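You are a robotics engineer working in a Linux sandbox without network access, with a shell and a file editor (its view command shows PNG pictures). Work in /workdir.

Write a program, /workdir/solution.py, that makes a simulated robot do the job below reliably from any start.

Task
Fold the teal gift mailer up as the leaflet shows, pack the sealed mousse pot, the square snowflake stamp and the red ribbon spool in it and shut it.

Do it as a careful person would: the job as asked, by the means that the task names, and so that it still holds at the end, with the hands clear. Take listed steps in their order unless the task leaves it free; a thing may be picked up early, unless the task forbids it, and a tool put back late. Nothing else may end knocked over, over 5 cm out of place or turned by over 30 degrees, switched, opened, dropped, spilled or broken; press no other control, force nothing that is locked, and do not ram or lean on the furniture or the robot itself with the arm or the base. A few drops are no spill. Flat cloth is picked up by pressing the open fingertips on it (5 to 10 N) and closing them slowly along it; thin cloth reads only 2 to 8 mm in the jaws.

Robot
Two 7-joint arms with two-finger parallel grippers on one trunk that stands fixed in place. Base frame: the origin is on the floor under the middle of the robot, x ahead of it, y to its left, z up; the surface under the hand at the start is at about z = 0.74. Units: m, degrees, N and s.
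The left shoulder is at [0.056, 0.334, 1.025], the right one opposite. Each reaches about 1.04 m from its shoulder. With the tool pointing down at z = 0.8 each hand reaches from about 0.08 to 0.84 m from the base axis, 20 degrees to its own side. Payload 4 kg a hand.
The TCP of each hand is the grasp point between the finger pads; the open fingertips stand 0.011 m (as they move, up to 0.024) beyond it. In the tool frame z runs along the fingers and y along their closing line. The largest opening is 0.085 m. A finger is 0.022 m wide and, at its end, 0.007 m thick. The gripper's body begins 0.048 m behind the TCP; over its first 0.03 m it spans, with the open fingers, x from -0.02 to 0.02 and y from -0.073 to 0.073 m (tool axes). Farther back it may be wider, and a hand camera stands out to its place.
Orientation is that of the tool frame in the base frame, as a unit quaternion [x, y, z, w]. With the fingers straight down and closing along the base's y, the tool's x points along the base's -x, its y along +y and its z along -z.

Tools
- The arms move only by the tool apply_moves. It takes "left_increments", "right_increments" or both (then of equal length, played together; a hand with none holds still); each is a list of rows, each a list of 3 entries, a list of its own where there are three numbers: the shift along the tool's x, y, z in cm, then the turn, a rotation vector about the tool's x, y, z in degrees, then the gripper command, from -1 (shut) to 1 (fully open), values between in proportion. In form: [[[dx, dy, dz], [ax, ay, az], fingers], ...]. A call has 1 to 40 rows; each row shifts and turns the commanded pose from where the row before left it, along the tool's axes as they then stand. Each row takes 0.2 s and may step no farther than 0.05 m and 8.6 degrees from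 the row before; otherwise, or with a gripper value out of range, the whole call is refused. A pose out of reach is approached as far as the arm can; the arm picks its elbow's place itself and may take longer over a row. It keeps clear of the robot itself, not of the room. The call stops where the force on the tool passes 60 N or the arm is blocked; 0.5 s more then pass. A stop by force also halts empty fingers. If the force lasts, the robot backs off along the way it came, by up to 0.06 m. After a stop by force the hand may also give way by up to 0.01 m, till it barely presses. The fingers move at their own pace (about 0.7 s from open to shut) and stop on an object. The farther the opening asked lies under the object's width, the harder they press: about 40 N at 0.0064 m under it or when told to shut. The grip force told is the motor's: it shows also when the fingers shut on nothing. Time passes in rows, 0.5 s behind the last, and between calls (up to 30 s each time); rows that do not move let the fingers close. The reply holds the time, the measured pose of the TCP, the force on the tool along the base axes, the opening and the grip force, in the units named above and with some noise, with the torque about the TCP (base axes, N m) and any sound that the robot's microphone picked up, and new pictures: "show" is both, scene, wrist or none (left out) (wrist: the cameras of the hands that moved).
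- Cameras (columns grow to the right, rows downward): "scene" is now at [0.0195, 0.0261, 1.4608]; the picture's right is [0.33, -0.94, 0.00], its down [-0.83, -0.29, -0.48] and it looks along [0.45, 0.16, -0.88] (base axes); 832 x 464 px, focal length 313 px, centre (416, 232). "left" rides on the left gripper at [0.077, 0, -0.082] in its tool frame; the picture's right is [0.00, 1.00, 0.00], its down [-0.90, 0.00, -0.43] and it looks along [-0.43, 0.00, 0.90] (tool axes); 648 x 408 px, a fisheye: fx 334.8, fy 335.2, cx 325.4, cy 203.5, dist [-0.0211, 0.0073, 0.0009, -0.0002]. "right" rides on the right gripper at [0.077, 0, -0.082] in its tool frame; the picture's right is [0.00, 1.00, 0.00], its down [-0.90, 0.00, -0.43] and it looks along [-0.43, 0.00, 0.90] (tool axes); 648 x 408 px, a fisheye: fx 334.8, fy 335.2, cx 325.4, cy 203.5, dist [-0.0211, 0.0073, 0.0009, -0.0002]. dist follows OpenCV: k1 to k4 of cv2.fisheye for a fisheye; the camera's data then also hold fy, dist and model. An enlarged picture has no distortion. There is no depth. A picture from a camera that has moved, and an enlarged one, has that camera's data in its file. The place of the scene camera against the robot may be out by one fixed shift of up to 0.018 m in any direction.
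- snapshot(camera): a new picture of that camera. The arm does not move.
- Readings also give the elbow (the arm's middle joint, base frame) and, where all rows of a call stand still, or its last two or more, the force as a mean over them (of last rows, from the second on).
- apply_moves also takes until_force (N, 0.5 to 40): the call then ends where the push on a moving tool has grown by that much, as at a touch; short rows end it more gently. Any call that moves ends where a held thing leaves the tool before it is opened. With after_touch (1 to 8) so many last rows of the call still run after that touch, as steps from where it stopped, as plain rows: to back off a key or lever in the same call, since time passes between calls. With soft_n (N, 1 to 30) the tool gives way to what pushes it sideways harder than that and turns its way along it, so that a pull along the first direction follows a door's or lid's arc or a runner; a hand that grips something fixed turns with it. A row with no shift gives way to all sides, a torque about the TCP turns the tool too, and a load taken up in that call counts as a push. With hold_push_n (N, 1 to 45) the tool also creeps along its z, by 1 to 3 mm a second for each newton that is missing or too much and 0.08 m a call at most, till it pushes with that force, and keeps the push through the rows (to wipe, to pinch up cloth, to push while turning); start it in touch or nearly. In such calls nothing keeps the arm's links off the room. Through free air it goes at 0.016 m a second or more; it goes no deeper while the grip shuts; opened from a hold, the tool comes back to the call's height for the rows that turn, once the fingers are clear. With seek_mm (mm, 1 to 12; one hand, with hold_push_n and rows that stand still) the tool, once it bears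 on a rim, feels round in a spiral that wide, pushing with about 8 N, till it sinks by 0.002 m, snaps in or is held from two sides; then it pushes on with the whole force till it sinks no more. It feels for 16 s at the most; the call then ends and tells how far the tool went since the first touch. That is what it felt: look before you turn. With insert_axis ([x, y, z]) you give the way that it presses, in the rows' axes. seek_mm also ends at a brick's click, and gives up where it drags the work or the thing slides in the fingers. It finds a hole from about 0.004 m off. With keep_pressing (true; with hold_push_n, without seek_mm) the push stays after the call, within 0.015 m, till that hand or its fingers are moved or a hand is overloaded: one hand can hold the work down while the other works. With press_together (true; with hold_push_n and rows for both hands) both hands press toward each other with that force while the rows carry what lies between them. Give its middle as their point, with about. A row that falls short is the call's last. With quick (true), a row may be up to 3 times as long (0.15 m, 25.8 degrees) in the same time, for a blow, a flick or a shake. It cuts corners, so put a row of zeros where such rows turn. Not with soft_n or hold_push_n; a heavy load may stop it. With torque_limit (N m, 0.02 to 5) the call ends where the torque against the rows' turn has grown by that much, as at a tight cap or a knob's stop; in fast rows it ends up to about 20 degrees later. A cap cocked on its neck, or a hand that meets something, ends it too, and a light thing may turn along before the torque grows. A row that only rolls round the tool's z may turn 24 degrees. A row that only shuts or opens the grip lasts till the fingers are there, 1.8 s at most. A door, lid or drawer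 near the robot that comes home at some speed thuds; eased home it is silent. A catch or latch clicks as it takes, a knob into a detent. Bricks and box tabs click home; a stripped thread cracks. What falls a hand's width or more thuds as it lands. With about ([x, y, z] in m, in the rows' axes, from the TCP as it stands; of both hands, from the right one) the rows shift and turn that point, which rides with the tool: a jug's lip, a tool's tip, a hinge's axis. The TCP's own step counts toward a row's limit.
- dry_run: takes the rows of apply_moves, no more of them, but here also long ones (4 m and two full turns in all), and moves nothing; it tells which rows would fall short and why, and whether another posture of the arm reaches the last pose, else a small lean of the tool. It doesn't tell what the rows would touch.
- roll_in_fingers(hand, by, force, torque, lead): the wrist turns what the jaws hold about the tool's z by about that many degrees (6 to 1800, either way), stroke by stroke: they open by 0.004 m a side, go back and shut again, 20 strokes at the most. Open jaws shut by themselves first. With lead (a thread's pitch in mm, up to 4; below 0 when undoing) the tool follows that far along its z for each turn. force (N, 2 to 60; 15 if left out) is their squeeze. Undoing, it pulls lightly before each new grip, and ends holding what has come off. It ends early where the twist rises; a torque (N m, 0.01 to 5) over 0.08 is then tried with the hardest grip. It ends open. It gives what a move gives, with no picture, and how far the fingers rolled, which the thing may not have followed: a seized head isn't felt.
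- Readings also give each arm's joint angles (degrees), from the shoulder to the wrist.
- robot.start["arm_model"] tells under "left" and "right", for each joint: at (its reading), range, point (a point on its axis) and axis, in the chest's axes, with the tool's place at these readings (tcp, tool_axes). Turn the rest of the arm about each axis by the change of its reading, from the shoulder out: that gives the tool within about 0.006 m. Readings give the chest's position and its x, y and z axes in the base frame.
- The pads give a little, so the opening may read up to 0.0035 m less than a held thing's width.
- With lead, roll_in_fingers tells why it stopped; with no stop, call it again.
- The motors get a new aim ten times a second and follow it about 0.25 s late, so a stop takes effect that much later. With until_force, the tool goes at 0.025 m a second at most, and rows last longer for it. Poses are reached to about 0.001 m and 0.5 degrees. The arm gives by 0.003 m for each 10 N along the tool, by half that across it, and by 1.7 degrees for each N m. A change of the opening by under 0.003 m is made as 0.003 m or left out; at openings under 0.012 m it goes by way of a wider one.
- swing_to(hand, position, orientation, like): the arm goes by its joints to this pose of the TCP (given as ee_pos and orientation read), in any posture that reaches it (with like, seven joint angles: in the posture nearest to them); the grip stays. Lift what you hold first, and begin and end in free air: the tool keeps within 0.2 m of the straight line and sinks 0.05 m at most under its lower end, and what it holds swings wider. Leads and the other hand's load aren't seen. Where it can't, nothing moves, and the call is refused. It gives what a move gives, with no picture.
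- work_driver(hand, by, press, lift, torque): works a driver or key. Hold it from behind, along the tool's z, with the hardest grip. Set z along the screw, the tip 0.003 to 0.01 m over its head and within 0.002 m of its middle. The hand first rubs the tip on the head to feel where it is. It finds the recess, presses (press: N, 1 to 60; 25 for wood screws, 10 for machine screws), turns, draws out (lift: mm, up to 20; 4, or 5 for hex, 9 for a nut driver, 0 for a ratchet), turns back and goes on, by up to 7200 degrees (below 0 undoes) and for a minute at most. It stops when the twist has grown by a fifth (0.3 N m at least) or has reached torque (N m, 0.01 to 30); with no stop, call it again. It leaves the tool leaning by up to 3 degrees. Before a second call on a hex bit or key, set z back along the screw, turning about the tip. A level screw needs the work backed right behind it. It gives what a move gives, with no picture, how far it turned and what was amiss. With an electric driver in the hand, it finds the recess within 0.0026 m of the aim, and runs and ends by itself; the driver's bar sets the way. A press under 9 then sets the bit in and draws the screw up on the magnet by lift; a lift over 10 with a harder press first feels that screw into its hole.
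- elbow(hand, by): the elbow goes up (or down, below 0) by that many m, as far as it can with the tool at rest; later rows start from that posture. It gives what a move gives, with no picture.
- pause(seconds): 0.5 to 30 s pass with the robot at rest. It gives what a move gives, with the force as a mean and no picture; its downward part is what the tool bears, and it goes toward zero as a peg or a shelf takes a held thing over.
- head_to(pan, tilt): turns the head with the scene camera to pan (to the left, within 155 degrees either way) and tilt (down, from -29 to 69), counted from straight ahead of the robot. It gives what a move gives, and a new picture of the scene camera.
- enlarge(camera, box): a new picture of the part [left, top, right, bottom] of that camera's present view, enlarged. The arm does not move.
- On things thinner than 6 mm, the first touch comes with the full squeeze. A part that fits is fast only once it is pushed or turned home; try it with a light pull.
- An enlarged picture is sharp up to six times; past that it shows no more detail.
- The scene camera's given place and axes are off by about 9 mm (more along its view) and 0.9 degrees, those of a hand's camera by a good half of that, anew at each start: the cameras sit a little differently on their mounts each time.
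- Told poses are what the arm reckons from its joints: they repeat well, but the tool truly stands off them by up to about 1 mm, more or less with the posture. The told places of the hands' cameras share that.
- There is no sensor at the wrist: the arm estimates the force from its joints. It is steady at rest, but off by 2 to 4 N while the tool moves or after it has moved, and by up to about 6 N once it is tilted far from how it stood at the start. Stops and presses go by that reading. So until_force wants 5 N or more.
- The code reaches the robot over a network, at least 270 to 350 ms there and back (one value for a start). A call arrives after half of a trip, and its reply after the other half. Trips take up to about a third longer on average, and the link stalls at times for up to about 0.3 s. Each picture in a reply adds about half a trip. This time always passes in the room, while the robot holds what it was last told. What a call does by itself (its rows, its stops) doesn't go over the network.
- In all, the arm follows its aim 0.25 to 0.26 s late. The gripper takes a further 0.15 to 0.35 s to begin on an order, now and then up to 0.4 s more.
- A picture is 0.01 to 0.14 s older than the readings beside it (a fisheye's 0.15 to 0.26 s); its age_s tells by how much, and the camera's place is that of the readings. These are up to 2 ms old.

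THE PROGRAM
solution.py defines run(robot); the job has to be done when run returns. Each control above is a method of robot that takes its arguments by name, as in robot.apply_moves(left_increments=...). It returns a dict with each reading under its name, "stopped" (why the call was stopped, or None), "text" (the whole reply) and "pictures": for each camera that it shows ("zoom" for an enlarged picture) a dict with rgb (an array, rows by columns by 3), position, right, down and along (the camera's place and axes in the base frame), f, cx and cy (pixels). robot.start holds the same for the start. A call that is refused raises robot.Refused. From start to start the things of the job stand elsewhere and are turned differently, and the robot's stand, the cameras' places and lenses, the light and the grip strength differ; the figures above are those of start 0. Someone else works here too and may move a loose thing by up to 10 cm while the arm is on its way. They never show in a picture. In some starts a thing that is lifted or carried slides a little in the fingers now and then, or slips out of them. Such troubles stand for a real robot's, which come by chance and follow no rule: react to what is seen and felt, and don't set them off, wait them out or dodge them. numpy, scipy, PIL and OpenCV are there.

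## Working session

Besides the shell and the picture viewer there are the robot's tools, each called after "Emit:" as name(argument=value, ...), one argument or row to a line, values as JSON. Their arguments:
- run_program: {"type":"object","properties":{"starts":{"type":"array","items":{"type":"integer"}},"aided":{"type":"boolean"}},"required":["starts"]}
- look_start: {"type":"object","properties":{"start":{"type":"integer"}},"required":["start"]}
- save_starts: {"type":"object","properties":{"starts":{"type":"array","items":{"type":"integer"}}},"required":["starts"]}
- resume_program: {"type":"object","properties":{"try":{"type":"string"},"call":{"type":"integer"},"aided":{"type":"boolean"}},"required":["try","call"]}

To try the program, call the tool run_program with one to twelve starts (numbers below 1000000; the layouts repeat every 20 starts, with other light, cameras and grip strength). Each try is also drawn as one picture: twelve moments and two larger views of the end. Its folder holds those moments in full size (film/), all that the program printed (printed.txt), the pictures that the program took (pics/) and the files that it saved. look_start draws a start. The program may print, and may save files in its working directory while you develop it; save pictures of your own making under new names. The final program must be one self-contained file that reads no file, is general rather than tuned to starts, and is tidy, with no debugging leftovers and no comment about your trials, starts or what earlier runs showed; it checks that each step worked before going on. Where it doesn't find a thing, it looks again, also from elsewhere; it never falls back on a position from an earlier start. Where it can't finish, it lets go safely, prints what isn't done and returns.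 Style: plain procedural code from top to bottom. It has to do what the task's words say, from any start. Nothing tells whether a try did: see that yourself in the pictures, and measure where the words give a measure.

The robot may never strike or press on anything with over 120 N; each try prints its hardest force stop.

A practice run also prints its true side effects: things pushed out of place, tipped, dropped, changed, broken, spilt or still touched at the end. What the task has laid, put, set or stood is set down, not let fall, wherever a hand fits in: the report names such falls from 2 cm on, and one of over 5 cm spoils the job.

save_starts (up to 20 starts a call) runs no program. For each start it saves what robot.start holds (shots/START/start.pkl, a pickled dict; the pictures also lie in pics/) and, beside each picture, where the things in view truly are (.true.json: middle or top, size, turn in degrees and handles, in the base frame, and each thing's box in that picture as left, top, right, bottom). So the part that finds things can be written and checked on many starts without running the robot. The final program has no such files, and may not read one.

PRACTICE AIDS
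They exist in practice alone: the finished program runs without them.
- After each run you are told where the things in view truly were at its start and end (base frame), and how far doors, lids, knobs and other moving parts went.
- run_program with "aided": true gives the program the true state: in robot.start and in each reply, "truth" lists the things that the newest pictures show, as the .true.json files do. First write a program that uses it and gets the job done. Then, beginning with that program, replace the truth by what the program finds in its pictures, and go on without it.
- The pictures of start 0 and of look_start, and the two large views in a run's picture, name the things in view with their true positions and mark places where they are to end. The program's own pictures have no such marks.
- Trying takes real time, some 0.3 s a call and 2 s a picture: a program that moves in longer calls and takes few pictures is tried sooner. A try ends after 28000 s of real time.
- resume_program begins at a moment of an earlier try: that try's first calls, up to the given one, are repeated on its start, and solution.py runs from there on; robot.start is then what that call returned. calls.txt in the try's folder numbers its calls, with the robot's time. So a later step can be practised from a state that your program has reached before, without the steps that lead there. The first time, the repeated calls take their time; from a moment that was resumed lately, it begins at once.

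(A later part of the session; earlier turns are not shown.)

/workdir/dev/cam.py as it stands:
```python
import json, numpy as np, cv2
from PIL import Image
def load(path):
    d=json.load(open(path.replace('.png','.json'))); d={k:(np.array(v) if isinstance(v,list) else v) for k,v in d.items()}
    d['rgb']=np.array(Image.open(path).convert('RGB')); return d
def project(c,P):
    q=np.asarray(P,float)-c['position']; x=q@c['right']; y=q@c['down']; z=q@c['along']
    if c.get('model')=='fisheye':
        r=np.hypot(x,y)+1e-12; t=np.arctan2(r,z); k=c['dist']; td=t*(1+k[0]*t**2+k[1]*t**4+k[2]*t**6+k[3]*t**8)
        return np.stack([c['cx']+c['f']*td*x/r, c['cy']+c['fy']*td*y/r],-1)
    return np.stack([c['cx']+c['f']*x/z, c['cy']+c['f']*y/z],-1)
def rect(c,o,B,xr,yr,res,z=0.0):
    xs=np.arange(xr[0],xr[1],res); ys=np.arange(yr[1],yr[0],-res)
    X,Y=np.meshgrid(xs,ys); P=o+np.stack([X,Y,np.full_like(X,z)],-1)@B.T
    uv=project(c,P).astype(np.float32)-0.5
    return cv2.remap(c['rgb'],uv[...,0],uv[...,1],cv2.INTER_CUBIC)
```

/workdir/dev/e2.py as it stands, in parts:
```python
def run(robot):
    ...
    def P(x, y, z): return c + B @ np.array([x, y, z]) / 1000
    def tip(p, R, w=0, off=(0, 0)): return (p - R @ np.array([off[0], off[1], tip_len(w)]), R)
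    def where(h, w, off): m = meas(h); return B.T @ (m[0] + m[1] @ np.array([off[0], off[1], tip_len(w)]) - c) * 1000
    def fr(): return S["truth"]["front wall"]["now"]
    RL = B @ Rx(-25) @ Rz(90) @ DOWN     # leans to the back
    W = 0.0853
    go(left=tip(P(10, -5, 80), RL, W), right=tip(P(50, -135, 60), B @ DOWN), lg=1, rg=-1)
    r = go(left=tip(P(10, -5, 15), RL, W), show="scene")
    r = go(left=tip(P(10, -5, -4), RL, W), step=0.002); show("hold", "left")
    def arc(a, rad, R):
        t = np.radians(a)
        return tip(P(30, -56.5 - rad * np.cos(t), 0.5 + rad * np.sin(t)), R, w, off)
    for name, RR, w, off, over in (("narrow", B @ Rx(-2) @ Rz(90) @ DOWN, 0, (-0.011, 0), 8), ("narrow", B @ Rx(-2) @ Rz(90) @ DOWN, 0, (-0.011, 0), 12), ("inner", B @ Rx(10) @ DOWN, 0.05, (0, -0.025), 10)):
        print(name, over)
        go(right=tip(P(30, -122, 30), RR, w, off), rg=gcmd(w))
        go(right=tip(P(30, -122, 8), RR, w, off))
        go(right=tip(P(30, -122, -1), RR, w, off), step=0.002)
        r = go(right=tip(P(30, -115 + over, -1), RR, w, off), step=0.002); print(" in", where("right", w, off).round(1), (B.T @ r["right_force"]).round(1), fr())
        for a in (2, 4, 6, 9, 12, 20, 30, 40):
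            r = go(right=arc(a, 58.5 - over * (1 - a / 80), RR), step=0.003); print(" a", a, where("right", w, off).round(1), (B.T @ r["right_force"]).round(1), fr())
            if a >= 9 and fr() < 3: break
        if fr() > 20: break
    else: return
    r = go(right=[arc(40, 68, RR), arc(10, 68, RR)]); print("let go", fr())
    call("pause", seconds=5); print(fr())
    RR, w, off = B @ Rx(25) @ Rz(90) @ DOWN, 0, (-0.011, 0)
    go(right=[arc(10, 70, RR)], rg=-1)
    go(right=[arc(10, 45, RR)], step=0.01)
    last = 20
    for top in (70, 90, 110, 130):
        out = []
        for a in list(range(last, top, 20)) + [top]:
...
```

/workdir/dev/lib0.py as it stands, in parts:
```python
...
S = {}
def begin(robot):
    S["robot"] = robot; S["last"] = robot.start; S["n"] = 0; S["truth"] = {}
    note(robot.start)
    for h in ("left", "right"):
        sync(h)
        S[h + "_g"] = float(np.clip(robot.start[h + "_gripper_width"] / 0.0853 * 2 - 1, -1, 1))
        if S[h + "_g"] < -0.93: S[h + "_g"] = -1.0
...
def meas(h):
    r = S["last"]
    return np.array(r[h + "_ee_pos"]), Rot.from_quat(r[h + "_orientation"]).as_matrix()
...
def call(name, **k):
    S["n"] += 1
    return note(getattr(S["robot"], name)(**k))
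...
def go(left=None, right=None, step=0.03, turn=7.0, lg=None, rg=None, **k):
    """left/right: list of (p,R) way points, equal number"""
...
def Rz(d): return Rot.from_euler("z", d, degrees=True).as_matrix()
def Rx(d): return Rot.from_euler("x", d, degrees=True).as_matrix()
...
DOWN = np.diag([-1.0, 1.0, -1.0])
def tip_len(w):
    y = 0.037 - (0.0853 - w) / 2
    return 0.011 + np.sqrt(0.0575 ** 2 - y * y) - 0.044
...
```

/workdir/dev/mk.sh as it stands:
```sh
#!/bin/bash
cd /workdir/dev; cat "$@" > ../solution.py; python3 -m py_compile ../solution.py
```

```bash
cd /workdir/dev
python3 - <<'EOF'
s=open('e2.py').read()
s=s.replace('P(10, -5, -4), RL, W), step=0.002); show','P(10, -5, -6), RL, W), step=0.002); show')
s=s.replace('(-0.011, 0), 8), ("narrow", B @ Rx(-2) @ Rz(90) @ DOWN, 0, (-0.011, 0), 12), ("inner", B @ Rx(10) @ DOWN, 0.05, (0, -0.025), 10))','(-0.011, 0), 14), ("narrow", B @ Rx(-2) @ Rz(90) @ DOWN, 0, (-0.011, 0), 20))')
s=s.replace('r = go(right=tip(P(30, -115 + over, -1), RR, w, off), step=0.002);','r = go(left=tip(P(10, -5 - over * 0.6, -6), RL, W), right=tip(P(30, -115 + over, -1), RR, w, off), step=0.002);')
s=s.replace('(2, 4, 6, 9, 12, 20, 30, 40)','(4, 8, 12, 16, 20, 25, 30, 40)').replace('a / 80','a / 200')
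s=s.replace('    r = go(right=[arc(40, 68, RR), arc(10, 68, RR)])','    r = go(left=tip(P(10, -5, -6), RL, W), right=arc(40, 68, RR)); r = go(right=[arc(10, 68, RR)])')
open('e2.py','w').write(s)
EOF
./mk.sh lib0.py e2.py
```

```text
(no output)
```

Emit:
run_program(
  starts=[7],
  aided=true,
)

```text
start 7: the program ran to its end; ended at 173 s after 49 calls; force stops 0; side effects: sampler is still touched; picture: runs/013_start7/film.png
truly, at the start (base frame, m): teal gift mailer middle [0.424, 0.186, 0.741], turned -78.0 degrees; sealed mousse pot middle [0.374, -0.161, 0.752], turned -96.0 degrees; teal gift mailer inside top [0.428, 0.187, 0.743], turned -78.0 degrees; square snowflake stamp middle [0.442, -0.169, 0.752], turned -80.0 degrees; red ribbon spool middle [0.557, -0.13, 0.751], turned -77.0 degrees; teal gift mailer left lid wing middle [0.569, 0.323, 0.741], turned to 0.0 degrees (shut 90.0, open 0.0); teal gift mailer left back ear middle [0.482, 0.316, 0.741], turned to 0.0 degrees (shut 90.0, open 0.0); teal gift mailer lid middle [0.59, 0.222, 0.741], turned to -0.0 degrees (shut 90.0, open 0.0); teal gift mailer back wall middle [0.508, 0.204, 0.741], turned to -0.0 degrees (shut 90.0, open 0.0); teal gift mailer left outer wall middle [0.398, 0.306, 0.741], turned to -0.0 degrees (shut 90.0, open 0.0); teal gift mailer tuck flap middle [0.668, 0.239, 0.741], turned to -0.0 degrees (shut 90.0, open 0.0); teal gift mailer left wall top middle [0.391, 0.337, 0.741], turned to 0.0 degrees (shut 90.0, open 0.0); teal gift mailer left inner wall middle [0.385, 0.368, 0.741], turned to 0.0 degrees (shut 90.0, open 0.0); teal gift mailer right lid wing middle [0.612, 0.121, 0.741], turned to 0.0 degrees (shut 90.0, open 0.0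); teal gift mailer right back ear middle [0.531, 0.092, 0.741], turned to 0.0 degrees (shut 90.0, open 0.0); teal gift mailer left front ear middle [0.318, 0.28, 0.741], turned to -0.0 degrees (shut 90.0, open 0.0)
truly, at the end (base frame, m): teal gift mailer middle [0.431, 0.187, 0.741], turned -77.0 degrees; sealed mousse pot middle [0.374, -0.161, 0.752], turned -96.0 degrees; teal gift mailer inside top [0.435, 0.188, 0.743], turned -77.0 degrees; square snowflake stamp middle [0.442, -0.169, 0.752], turned -80.0 degrees; red ribbon spool middle [0.557, -0.13, 0.751], turned -77.0 degrees; teal gift mailer front wall middle [0.362, 0.172, 0.767], turned to 61.6 degrees (shut 90.0, open 0.0); teal gift mailer back wall middle [0.514, 0.206, 0.742], turned to 0.0 degrees (shut 90.0, open 0.0); teal gift mailer right front ear middle [0.388, 0.06, 0.766], turned to -0.0 degrees (shut 90.0, open 0.0); teal gift mailer right outer wall middle [0.458, 0.068, 0.742], turned to 0.1 degrees (shut 90.0, open 0.0); teal gift mailer left outer wall middle [0.404, 0.307, 0.742], turned to 0.1 degrees (shut 90.0, open 0.0); teal gift mailer right back ear middle [0.538, 0.093, 0.742], turned to 0.0 degrees (shut 90.0, open 0.0); teal gift mailer left front ear middle [0.338, 0.284, 0.766], turned to -0.0 degrees (shut 90.0, open 0.0); teal gift mailer right wall top middle [0.465, 0.036, 0.742], turned to -0.0 degrees (shut 90.0, open 0.0); teal gift mailer left back ear middle [0.488, 0.318, 0.742], turned to 0.1 degrees (shut 90.0, open 0.0); teal gift mailer left wall top middle [0.397, 0.338, 0.742], turned to -0.0 degrees (shut 90.0, open 0.0); teal gift mailer lid middle [0.596, 0.224, 0.742], turned to -0.0 degrees (shut 90.0, open 0.0)
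truly, parts that move: teal gift mailer left lid wing turns from 90 (shut) to 0 (open) degrees: 0 at the start, 0 to 0 on the way, 0 at the end; teal gift mailer left back ear turns from 90 (shut) to 0 (open) degrees: 0 at the start, 0 to 0.1 on the way, 0.1 at the end; teal gift mailer lid turns from 90 (shut) to 0 (open) degrees: -0 at the start, -0 to -0 on the way, -0 at the end; teal gift mailer back wall turns from 90 (shut) to 0 (open) degrees: -0 at the start, -0 to -0 on the way, 0 at the end; teal gift mailer left outer wall turns from 90 (shut) to 0 (open) degrees: -0 at the start, -0 to 0.2 on the way, 0.1 at the end; teal gift mailer tuck flap turns from 90 (shut) to 0 (open) degrees: -0 at the start, -0 to -0 on the way, -0 at the end; teal gift mailer left wall top turns from 90 (shut) to 0 (open) degrees: 0 at the start, 0 to 0 on the way, -0 at the end; teal gift mailer left inner wall turns from 90 (shut) to 0 (open) degrees: 0 at the start, 0 to 0 on the way, 0 at the end
[3] t=8.2 hold: l p=[0.4261 0.1762 0.7568] err=[ 0.4  0.1 12.8] F=[-5.4  3.7 30.5] w=0.0856
narrow 14
 in [  29.3 -114.9   -0.3] [  3.7 -18.8   5.6] -0.0
 a 4 [  29.3 -114.4    1.4] [  1.6 -15.9   0.5] 1.7
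 a 8 [  29.7 -114.3    4.3] [  1.8 -15.9   0.3] 4.6
 a 12 [  29.7 -113.8    8. ] [  1.6 -16.5   0.5] 8.1
 a 16 [  29.6 -112.9   10.9] [  1.8 -15.8   0.6] 11.0
 a 20 [  29.6 -112.2   14.4] [  1.8 -14.9   0.4] 14.7
 a 25 [  29.8 -110.9   19.4] [  1.5 -14.9   1.7] 19.7
 a 30 [  29.8 -109.    23.8] [  1.6 -14.7   3.2] 24.4
 a 40 [  29.6 -104.7   32. ] [  1.8 -15.7   7.1] 33.7
let go 11.4
11.4
[(20, [-11.7, 1.9], 14.8), (40, [-13.1, 3.5], 29.6), (60, [-16.0, 11.3], 47.6), (70, [-12.4, 14.8], 59.2)] let go 16.0 wait 3 15.5 wait 20 15.5 
[(30, [-10.1, 3.1], 22.5), (50, [-12.6, 7.8], 39.7), (70, [-12.7, 15.6], 58.8), (90, [-6.1, 18.6], 81.4)] let go 15.7 wait 3 15.6 wait 20 15.5 
[(50, [-11.3, 8.8], 41.0), (70, [-9.6, 15.7], 61.6), (90, [-6.1, 20.0], 81.4), (110, [0.8, 17.7], 103.9)] let go 50.2 wait 3 50.2 wait 20 50.2 
[(70, [-1.5, -0.9], 64.4), (90, [-3.8, 0.8], 82.7), (110, [-3.8, 1.8], 101.6), (130, [-2.8, 4.5], 122.5)] let go 61.6 wait 3 61.6 wait 20 61.6
```

```bash
cd /workdir/dev
cat >> lib0.py <<'EOF'
PIV = {"front wall": (0, -56.5), "back wall": (0, 56.5), "left outer wall": (-93.2, 0), "right outer wall": (93.2, 0)}
def box_truth():
    T = S["truth"]; m = T["teal gift mailer"]
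    c = np.array(m["centre"][:2]); yaw = np.radians(m["yaw"])
    A, b = [[1, 0, 0], [0, 1, 0], [0, 0, 0.1]], [0, 0, 0]
    R = Rz(m["yaw"])[:2, :2]
    for n, l in PIV.items():
        if n in T and T[n]["at"] == m["at"]:
            v = R @ np.array(l) / 1000; e = np.array(T[n]["pivot"][:2]) - c - v
            A += [[1, 0, -v[1]], [0, 1, v[0]]]; b += list(e)
    d = np.linalg.lstsq(np.array(A), np.array(b), rcond=None)[0]
    S["c"], S["B"] = np.r_[c + d[:2], 0.74], Rz(np.degrees(yaw + d[2]))
    return S["c"], S["B"]
def P(x, y, z): return S["c"] + S["B"] @ np.array([x, y, z]) / 1000
def tip(p, R, w=0, off=(0, 0)): return (p - R @ np.array([off[0], off[1], tip_len(w)]), R)
def where(h, w=0, off=(0, 0)): m = meas(h); return (S["B"].T @ (m[0] + m[1] @ np.array([off[0], off[1], tip_len(w)]) - S["c"]) * 1000).round(1)
def force(h): return (S["B"].T @ S["last"][h + "_force"]).round(1)
def ang(n): t = S["truth"].get(n); return t["now"] if t and t["at"] == S["last"]["t"] else None
W = 0.0853
EOF
cat > e5.py <<'EOF'
def run(robot):
    begin(robot)
    c, B = box_truth()
    RL = B @ Rx(-25) @ Rz(90) @ DOWN
    go(left=[tip(P(10, -10, 30), RL, W), tip(P(0, 50, 30), RL, W), tip(P(0, 50, 10), RL, W)])
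    go(left=tip(P(0, 50, 0), RL, W), step=0.003)
    RR, off = B @ Rx(10) @ Rz(90) @ DOWN, (-0.011, 0)
    def arc(a, rad=44):
        t = np.radians(a); o = 1.5 if a < 120 else 1.5 + 0
        return tip(P(30, -56.5 - rad * np.cos(t) - o * np.sin(t), 1.25 + rad * np.sin(t) - o * np.cos(t)), RR, 0, off)
    go(right=arc(50), step=0.01)
    for top, dwell in ((120, 30), (145, 0), (145, 30), (165, 0), (180, 0), (180, 0), (185, 30)):
        r = go(right=[arc(b) for b in list(range(60, top, 10)) + [top]], step=0.01)
        s = f"{top} {ang('front wall')} {force('right')} {where('right', 0, off)}"
        if dwell: call("pause", seconds=dwell); s += f" dwell {ang('front wall')} {force('right')}"
        r = go(right=[arc(b) for b in range(top - 10, 49, -10)], step=0.01); s += f" let go {ang('front wall')}"
        call("pause", seconds=5); print(s, ang('front wall'))
    call("snapshot", camera="scene")
EOF
./mk.sh lib0.py e5.py
```

```text
(no output)
```

Emit:
resume_program(
  try="runs/013_start7",
  call=48,
  aided=true,
)

```text
start 7: the program ran to its end; ended at 354 s after 28 calls; force stops 0; side effects: sampler is still touched; picture: runs/014_start7/film.png
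truly, at the start (base frame, m): teal gift mailer middle [0.424, 0.186, 0.741], turned -78.0 degrees; sealed mousse pot middle [0.374, -0.161, 0.752], turned -96.0 degrees; teal gift mailer inside top [0.428, 0.187, 0.743], turned -78.0 degrees; square snowflake stamp middle [0.442, -0.169, 0.752], turned -80.0 degrees; red ribbon spool middle [0.557, -0.13, 0.751], turned -77.0 degrees; teal gift mailer left lid wing middle [0.569, 0.323, 0.741], turned to 0.0 degrees (shut 90.0, open 0.0); teal gift mailer left back ear middle [0.482, 0.316, 0.741], turned to 0.0 degrees (shut 90.0, open 0.0); teal gift mailer lid middle [0.59, 0.222, 0.741], turned to -0.0 degrees (shut 90.0, open 0.0); teal gift mailer back wall middle [0.508, 0.204, 0.741], turned to -0.0 degrees (shut 90.0, open 0.0); teal gift mailer left outer wall middle [0.398, 0.306, 0.741], turned to -0.0 degrees (shut 90.0, open 0.0); teal gift mailer tuck flap middle [0.668, 0.239, 0.741], turned to -0.0 degrees (shut 90.0, open 0.0); teal gift mailer left wall top middle [0.391, 0.337, 0.741], turned to 0.0 degrees (shut 90.0, open 0.0); teal gift mailer left inner wall middle [0.385, 0.368, 0.741], turned to 0.0 degrees (shut 90.0, open 0.0); teal gift mailer right lid wing middle [0.612, 0.121, 0.741], turned to 0.0 degrees (shut 90.0, open 0.0); teal gift mailer right back ear middle [0.531, 0.092, 0.741], turned to 0.0 degrees (shut 90.0, open 0.0); teal gift mailer left front ear middle [0.318, 0.28, 0.741], turned to -0.0 degrees (shut 90.0, open 0.0)
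truly, at the end (base frame, m): teal gift mailer middle [0.444, 0.191, 0.741], turned -77.0 degrees; sealed mousse pot middle [0.374, -0.161, 0.752], turned -96.0 degrees; teal gift mailer inside top [0.448, 0.192, 0.743], turned -77.0 degrees; square snowflake stamp middle [0.442, -0.169, 0.752], turned -80.0 degrees; red ribbon spool middle [0.557, -0.13, 0.751], turned -77.0 degrees; teal gift mailer back wall middle [0.528, 0.21, 0.741], turned to 0.0 degrees (shut 90.0, open 0.0); teal gift mailer front wall middle [0.392, 0.179, 0.77], turned to 96.4 degrees (shut 90.0, open 0.0); teal gift mailer right front ear middle [0.399, 0.07, 0.771], turned to -44.7 degrees (shut 90.0, open 0.0); teal gift mailer right back ear middle [0.552, 0.097, 0.742], turned to 0.0 degrees (shut 90.0, open 0.0); teal gift mailer left back ear middle [0.5, 0.321, 0.742], turned to 0.1 degrees (shut 90.0, open 0.0); teal gift mailer lid middle [0.609, 0.228, 0.741], turned to -0.0 degrees (shut 90.0, open 0.0); teal gift mailer right outer wall middle [0.471, 0.071, 0.742], turned to 0.0 degrees (shut 90.0, open 0.0); teal gift mailer left outer wall middle [0.417, 0.31, 0.742], turned to 0.0 degrees (shut 90.0, open 0.0); teal gift mailer left front ear middle [0.351, 0.28, 0.771], turned to -44.7 degrees (shut 90.0, open 0.0); teal gift mailer right wall top middle [0.478, 0.04, 0.742], turned to -0.0 degrees (shut 90.0, open 0.0); teal gift mailer left wall top middle [0.41, 0.342, 0.742], turned to -0.0 degrees (shut 90.0, open 0.0)
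truly, parts that move: teal gift mailer left lid wing turns from 90 (shut) to 0 (open) degrees: 0 at the start, 0 to 0 on the way, 0 at the end; teal gift mailer left back ear turns from 90 (shut) to 0 (open) degrees: 0 at the start, 0 to 0.1 on the way, 0.1 at the end; teal gift mailer lid turns from 90 (shut) to 0 (open) degrees: -0 at the start, -0 to -0 on the way, -0 at the end; teal gift mailer back wall turns from 90 (shut) to 0 (open) degrees: -0 at the start, -0 to -0 on the way, 0 at the end; teal gift mailer left outer wall turns from 90 (shut) to 0 (open) degrees: -0 at the start, -0 to 0.2 on the way, 0 at the end; teal gift mailer tuck flap turns from 90 (shut) to 0 (open) degrees: -0 at the start, -0 to -0 on the way, -0 at the end; teal gift mailer left wall top turns from 90 (shut) to 0 (open) degrees: 0 at the start, 0 to 0 on the way, -0 at the end; teal gift mailer left inner wall turns from 90 (shut) to 0 (open) degrees: 0 at the start, 0 to 0 on the way, 0 at the end
  stopped: stopped in row 3 (left hand): the held thing left the tool; the comman
120 104.0 [ 1.3 -2.5  3.3] [ 29.9 -36.2  41.2] dwell 103.4 [ 1.8 -2.4  2.8] let go 61.6 61.6
145 131.0 [ 0.9 -1.4  5.7] [ 29.5 -20.   31.1] let go 67.0 67.0
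145 130.7 [ 0.  -0.7  4.6] [ 29.7 -20.4  30.8] dwell 131.1 [-0.2 -0.5  4.2] let go 77.8 77.8
165 142.8 [ 5.3 -9.3 16.8] [ 29.9 -15.2  24. ] let go 80.8 80.8
180 148.4 [  8.2 -11.1  28.4] [ 29.5 -13.3  20.8] let go 84.4 84.4
180 152.9 [ 8.5 -9.2 24.8] [ 29.7 -12.6  17.7] let go 87.5 87.5
185 160.6 [ 5.4 -6.8 22.6] [ 29.7 -11.2  13.6] dwell 160.8 [ 5.3 -6.5 22.2] let go 96.4 96.4
```

```bash
cd /workdir/dev
python3 - <<'EOF'
s=open('e5.py').read()
s=s.replace('go(left=[tip(P(10, -10, 30), RL, W), tip(P(0, 50, 30), RL, W), tip(P(0, 50, 10), RL, W)])','go(left=[tip(P(10, -10, 30), RL, W)]); go(left=[tip(P(10, -10, 30), RL, W), tip(P(0, 50, 30), RL, W), tip(P(0, 50, 10), RL, W)])')
s=s.replace('((120, 30), (145, 0), (145, 30), (165, 0), (180, 0), (180, 0), (185, 30))','((145, 0), (145, 0), (145, 5), (145, 10), (145, 15), (145, 30), (145, 60), (145, 120), (145, 240), (150, 30), (155, 30))')
s=s.replace('if dwell: call("pause", seconds=dwell); s +=','if dwell: [call("pause", seconds=min(30, dwell)) for _ in range(max(1, dwell // 30))]; s +=')
s=s.replace('print(s, ang(\'front wall\'))','print(dwell, s, ang("front wall"), ang("right front ear"), time.time() - t0)').replace('    begin(robot)','    begin(robot); t0 = time.time()')
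open('e5.py','w').write(s)
EOF
./mk.sh lib0.py e5.py
```

```text
(no output)
```

Emit:
resume_program(
  try="runs/013_start7",
  call=48,
  aided=true,
)

```text
start 7: the program ran to its end; ended at 858 s after 58 calls; force stops 0; side effects: sampler back is still touched; picture: runs/015_start7/film.png
truly, at the start (base frame, m): teal gift mailer middle [0.424, 0.186, 0.741], turned -78.0 degrees; sealed mousse pot middle [0.374, -0.161, 0.752], turned -96.0 degrees; teal gift mailer inside top [0.428, 0.187, 0.743], turned -78.0 degrees; square snowflake stamp middle [0.442, -0.169, 0.752], turned -80.0 degrees; red ribbon spool middle [0.557, -0.13, 0.751], turned -77.0 degrees; teal gift mailer left lid wing middle [0.569, 0.323, 0.741], turned to 0.0 degrees (shut 90.0, open 0.0); teal gift mailer left back ear middle [0.482, 0.316, 0.741], turned to 0.0 degrees (shut 90.0, open 0.0); teal gift mailer lid middle [0.59, 0.222, 0.741], turned to -0.0 degrees (shut 90.0, open 0.0); teal gift mailer back wall middle [0.508, 0.204, 0.741], turned to -0.0 degrees (shut 90.0, open 0.0); teal gift mailer left outer wall middle [0.398, 0.306, 0.741], turned to -0.0 degrees (shut 90.0, open 0.0); teal gift mailer tuck flap middle [0.668, 0.239, 0.741], turned to -0.0 degrees (shut 90.0, open 0.0); teal gift mailer left wall top middle [0.391, 0.337, 0.741], turned to 0.0 degrees (shut 90.0, open 0.0); teal gift mailer left inner wall middle [0.385, 0.368, 0.741], turned to 0.0 degrees (shut 90.0, open 0.0); teal gift mailer right lid wing middle [0.612, 0.121, 0.741], turned to 0.0 degrees (shut 90.0, open 0.0); teal gift mailer right back ear middle [0.531, 0.092, 0.741], turned to 0.0 degrees (shut 90.0, open 0.0); teal gift mailer left front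 ear middle [0.318, 0.28, 0.741], turned to -0.0 degrees (shut 90.0, open 0.0)
truly, at the end (base frame, m): teal gift mailer middle [0.433, 0.187, 0.742], turned -77.0 degrees; sealed mousse pot middle [0.374, -0.161, 0.752], turned -96.0 degrees; teal gift mailer inside top [0.437, 0.188, 0.743], turned -77.0 degrees; square snowflake stamp middle [0.442, -0.169, 0.752], turned -80.0 degrees; red ribbon spool middle [0.557, -0.13, 0.751], turned -77.0 degrees; teal gift mailer back wall middle [0.516, 0.206, 0.741], turned to 0.0 degrees (shut 90.0, open 0.0); teal gift mailer front wall middle [0.377, 0.174, 0.77], turned to 88.2 degrees (shut 90.0, open 0.0); teal gift mailer right front ear middle [0.397, 0.061, 0.769], turned to -12.7 degrees (shut 90.0, open 0.0); teal gift mailer lid middle [0.598, 0.225, 0.741], turned to 0.0 degrees (shut 90.0, open 0.0); teal gift mailer right back ear middle [0.541, 0.094, 0.742], turned to 0.0 degrees (shut 90.0, open 0.0); teal gift mailer left back ear middle [0.489, 0.318, 0.742], turned to 0.0 degrees (shut 90.0, open 0.0); teal gift mailer right outer wall middle [0.461, 0.067, 0.742], turned to 0.0 degrees (shut 90.0, open 0.0); teal gift mailer left outer wall middle [0.405, 0.306, 0.742], turned to 0.0 degrees (shut 90.0, open 0.0); teal gift mailer left front ear middle [0.346, 0.284, 0.769], turned to -12.7 degrees (shut 90.0, open 0.0); teal gift mailer right lid wing middle [0.622, 0.125, 0.742], turned to 0.0 degrees (shut 90.0, open 0.0); teal gift mailer left lid wing middle [0.575, 0.326, 0.742], turned to 0.0 degrees (shut 90.0, open 0.0)
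truly, parts that move: teal gift mailer left lid wing turns from 90 (shut) to 0 (open) degrees: 0 at the start, 0 to 0 on the way, 0 at the end; teal gift mailer left back ear turns from 90 (shut) to 0 (open) degrees: 0 at the start, 0 to 0.1 on the way, 0 at the end; teal gift mailer lid turns from 90 (shut) to 0 (open) degrees: -0 at the start, -0 to -0 on the way, 0 at the end; teal gift mailer back wall turns from 90 (shut) to 0 (open) degrees: -0 at the start, -0 to -0 on the way, 0 at the end; teal gift mailer left outer wall turns from 90 (shut) to 0 (open) degrees: -0 at the start, -0 to 0.1 on the way, 0 at the end; teal gift mailer tuck flap turns from 90 (shut) to 0 (open) degrees: -0 at the start, -0 to -0 on the way, -0 at the end; teal gift mailer left wall top turns from 90 (shut) to 0 (open) degrees: 0 at the start, 0 to 0 on the way, -0 at the end; teal gift mailer left inner wall turns from 90 (shut) to 0 (open) degrees: 0 at the start, 0 to 0 on the way, 0 at the end
  stopped: stopped in row 1 (left hand): the held thing left the tool; the comman
0 145 138.2 [ 2.7 -8.   6.4] [ 29.9 -25.2  30.3] let go 71.0 71.0 -1.0 23.870746612548828
0 145 138.8 [ 2.1 -8.2  7.7] [ 29.9 -24.   31. ] let go 75.0 75.0 -1.0 38.32970881462097
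5 145 138.6 [ 2.  -6.9  5.9] [ 29.5 -24.1  31. ] dwell 140.3 [ 1.2 -5.2  4.4] let go 82.7 82.7 -0.9 61.800676345825195
10 145 138.8 [ 1.2 -7.9  6.9] [ 29.8 -23.8  31. ] dwell 140.7 [ 0.5 -6.1  5.4] let go 83.8 83.8 -1.0 90.07805156707764
15 145 138.8 [ 1.5 -6.5  7.1] [ 29.6 -23.5  31.3] dwell 140.8 [ 0.6 -4.5  5.4] let go 83.9 83.9 -0.9 125.6772050857544
30 145 138.6 [-0.6 -6.3  5.8] [ 30.  -23.7  31.4] dwell 140.3 [-1.4 -4.7  4.6] let go 83.9 83.9 -1.0 180.40796971321106
60 145 138.7 [ 0.9 -6.1  5.4] [ 29.8 -23.8  31.2] dwell 140.4 [ 0.2 -4.   3.9] let go 83.9 83.9 -0.9 281.7047290802002
120 145 138.5 [ 2.4 -7.1  8.2] [ 29.5 -23.3  31.1] dwell 140.2 [ 1.4 -5.   6.8] let go 83.9 83.9 -0.8 464.93283772468567
240 145 138.4 [ 1.1 -4.8  7.8] [ 29.6 -23.   31.5] dwell 140.2 [ 0.5 -3.5  5.8] let go 83.9 83.9 -0.9 851.0798983573914
30 150 139.7 [ 1.  -8.  11.8] [ 29.5 -22.2  30.4] dwell 143.3 [-0.8 -4.6  8.4] let go 85.5 85.5 -0.9 915.9115450382233
30 155 141.1 [  5.  -12.2  17.6] [ 29.7 -21.5  29.5] dwell 147.5 [ 1.7 -5.9 10.6] let go 88.2 88.2 -12.7 986.7980935573578
```

```bash
cd /workdir/dev
python3 - <<'EOF'
from cam import *
tiles=[]
for s in range(20):
    c=load(f'../shots/{s}/pics/000_scene.png')
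    B=np.array([[0,1,0],[-1,0,0],[0,0,1.]])
    im=rect(c,np.array([0,0,.74]),B,(-.9,.8),(.15,1.15),0.004).copy()
    for x in np.arange(.2,1.15,.1): 
        v=int((1.15-x)/.004); cv2.line(im,(0,v),(425,v),(255,255,0) if abs(x-.5)<.01 else (200,80,80),1)
    for y in np.arange(-.8,.81,.2):
        u=int((y+.9)/.004); cv2.line(im,(u,0),(u,250),(255,255,0) if abs(y)<.01 else (200,80,80),1)
    cv2.putText(im,str(s),(3,15),0,.6,(255,255,0),2); tiles.append(im[:250,:425])
Image.fromarray(np.concatenate([np.concatenate(tiles[i*4:i*4+4],1) for i in range(5)],0)).save('/tmp/g.png')
EOF
```

```text
(no output)
```

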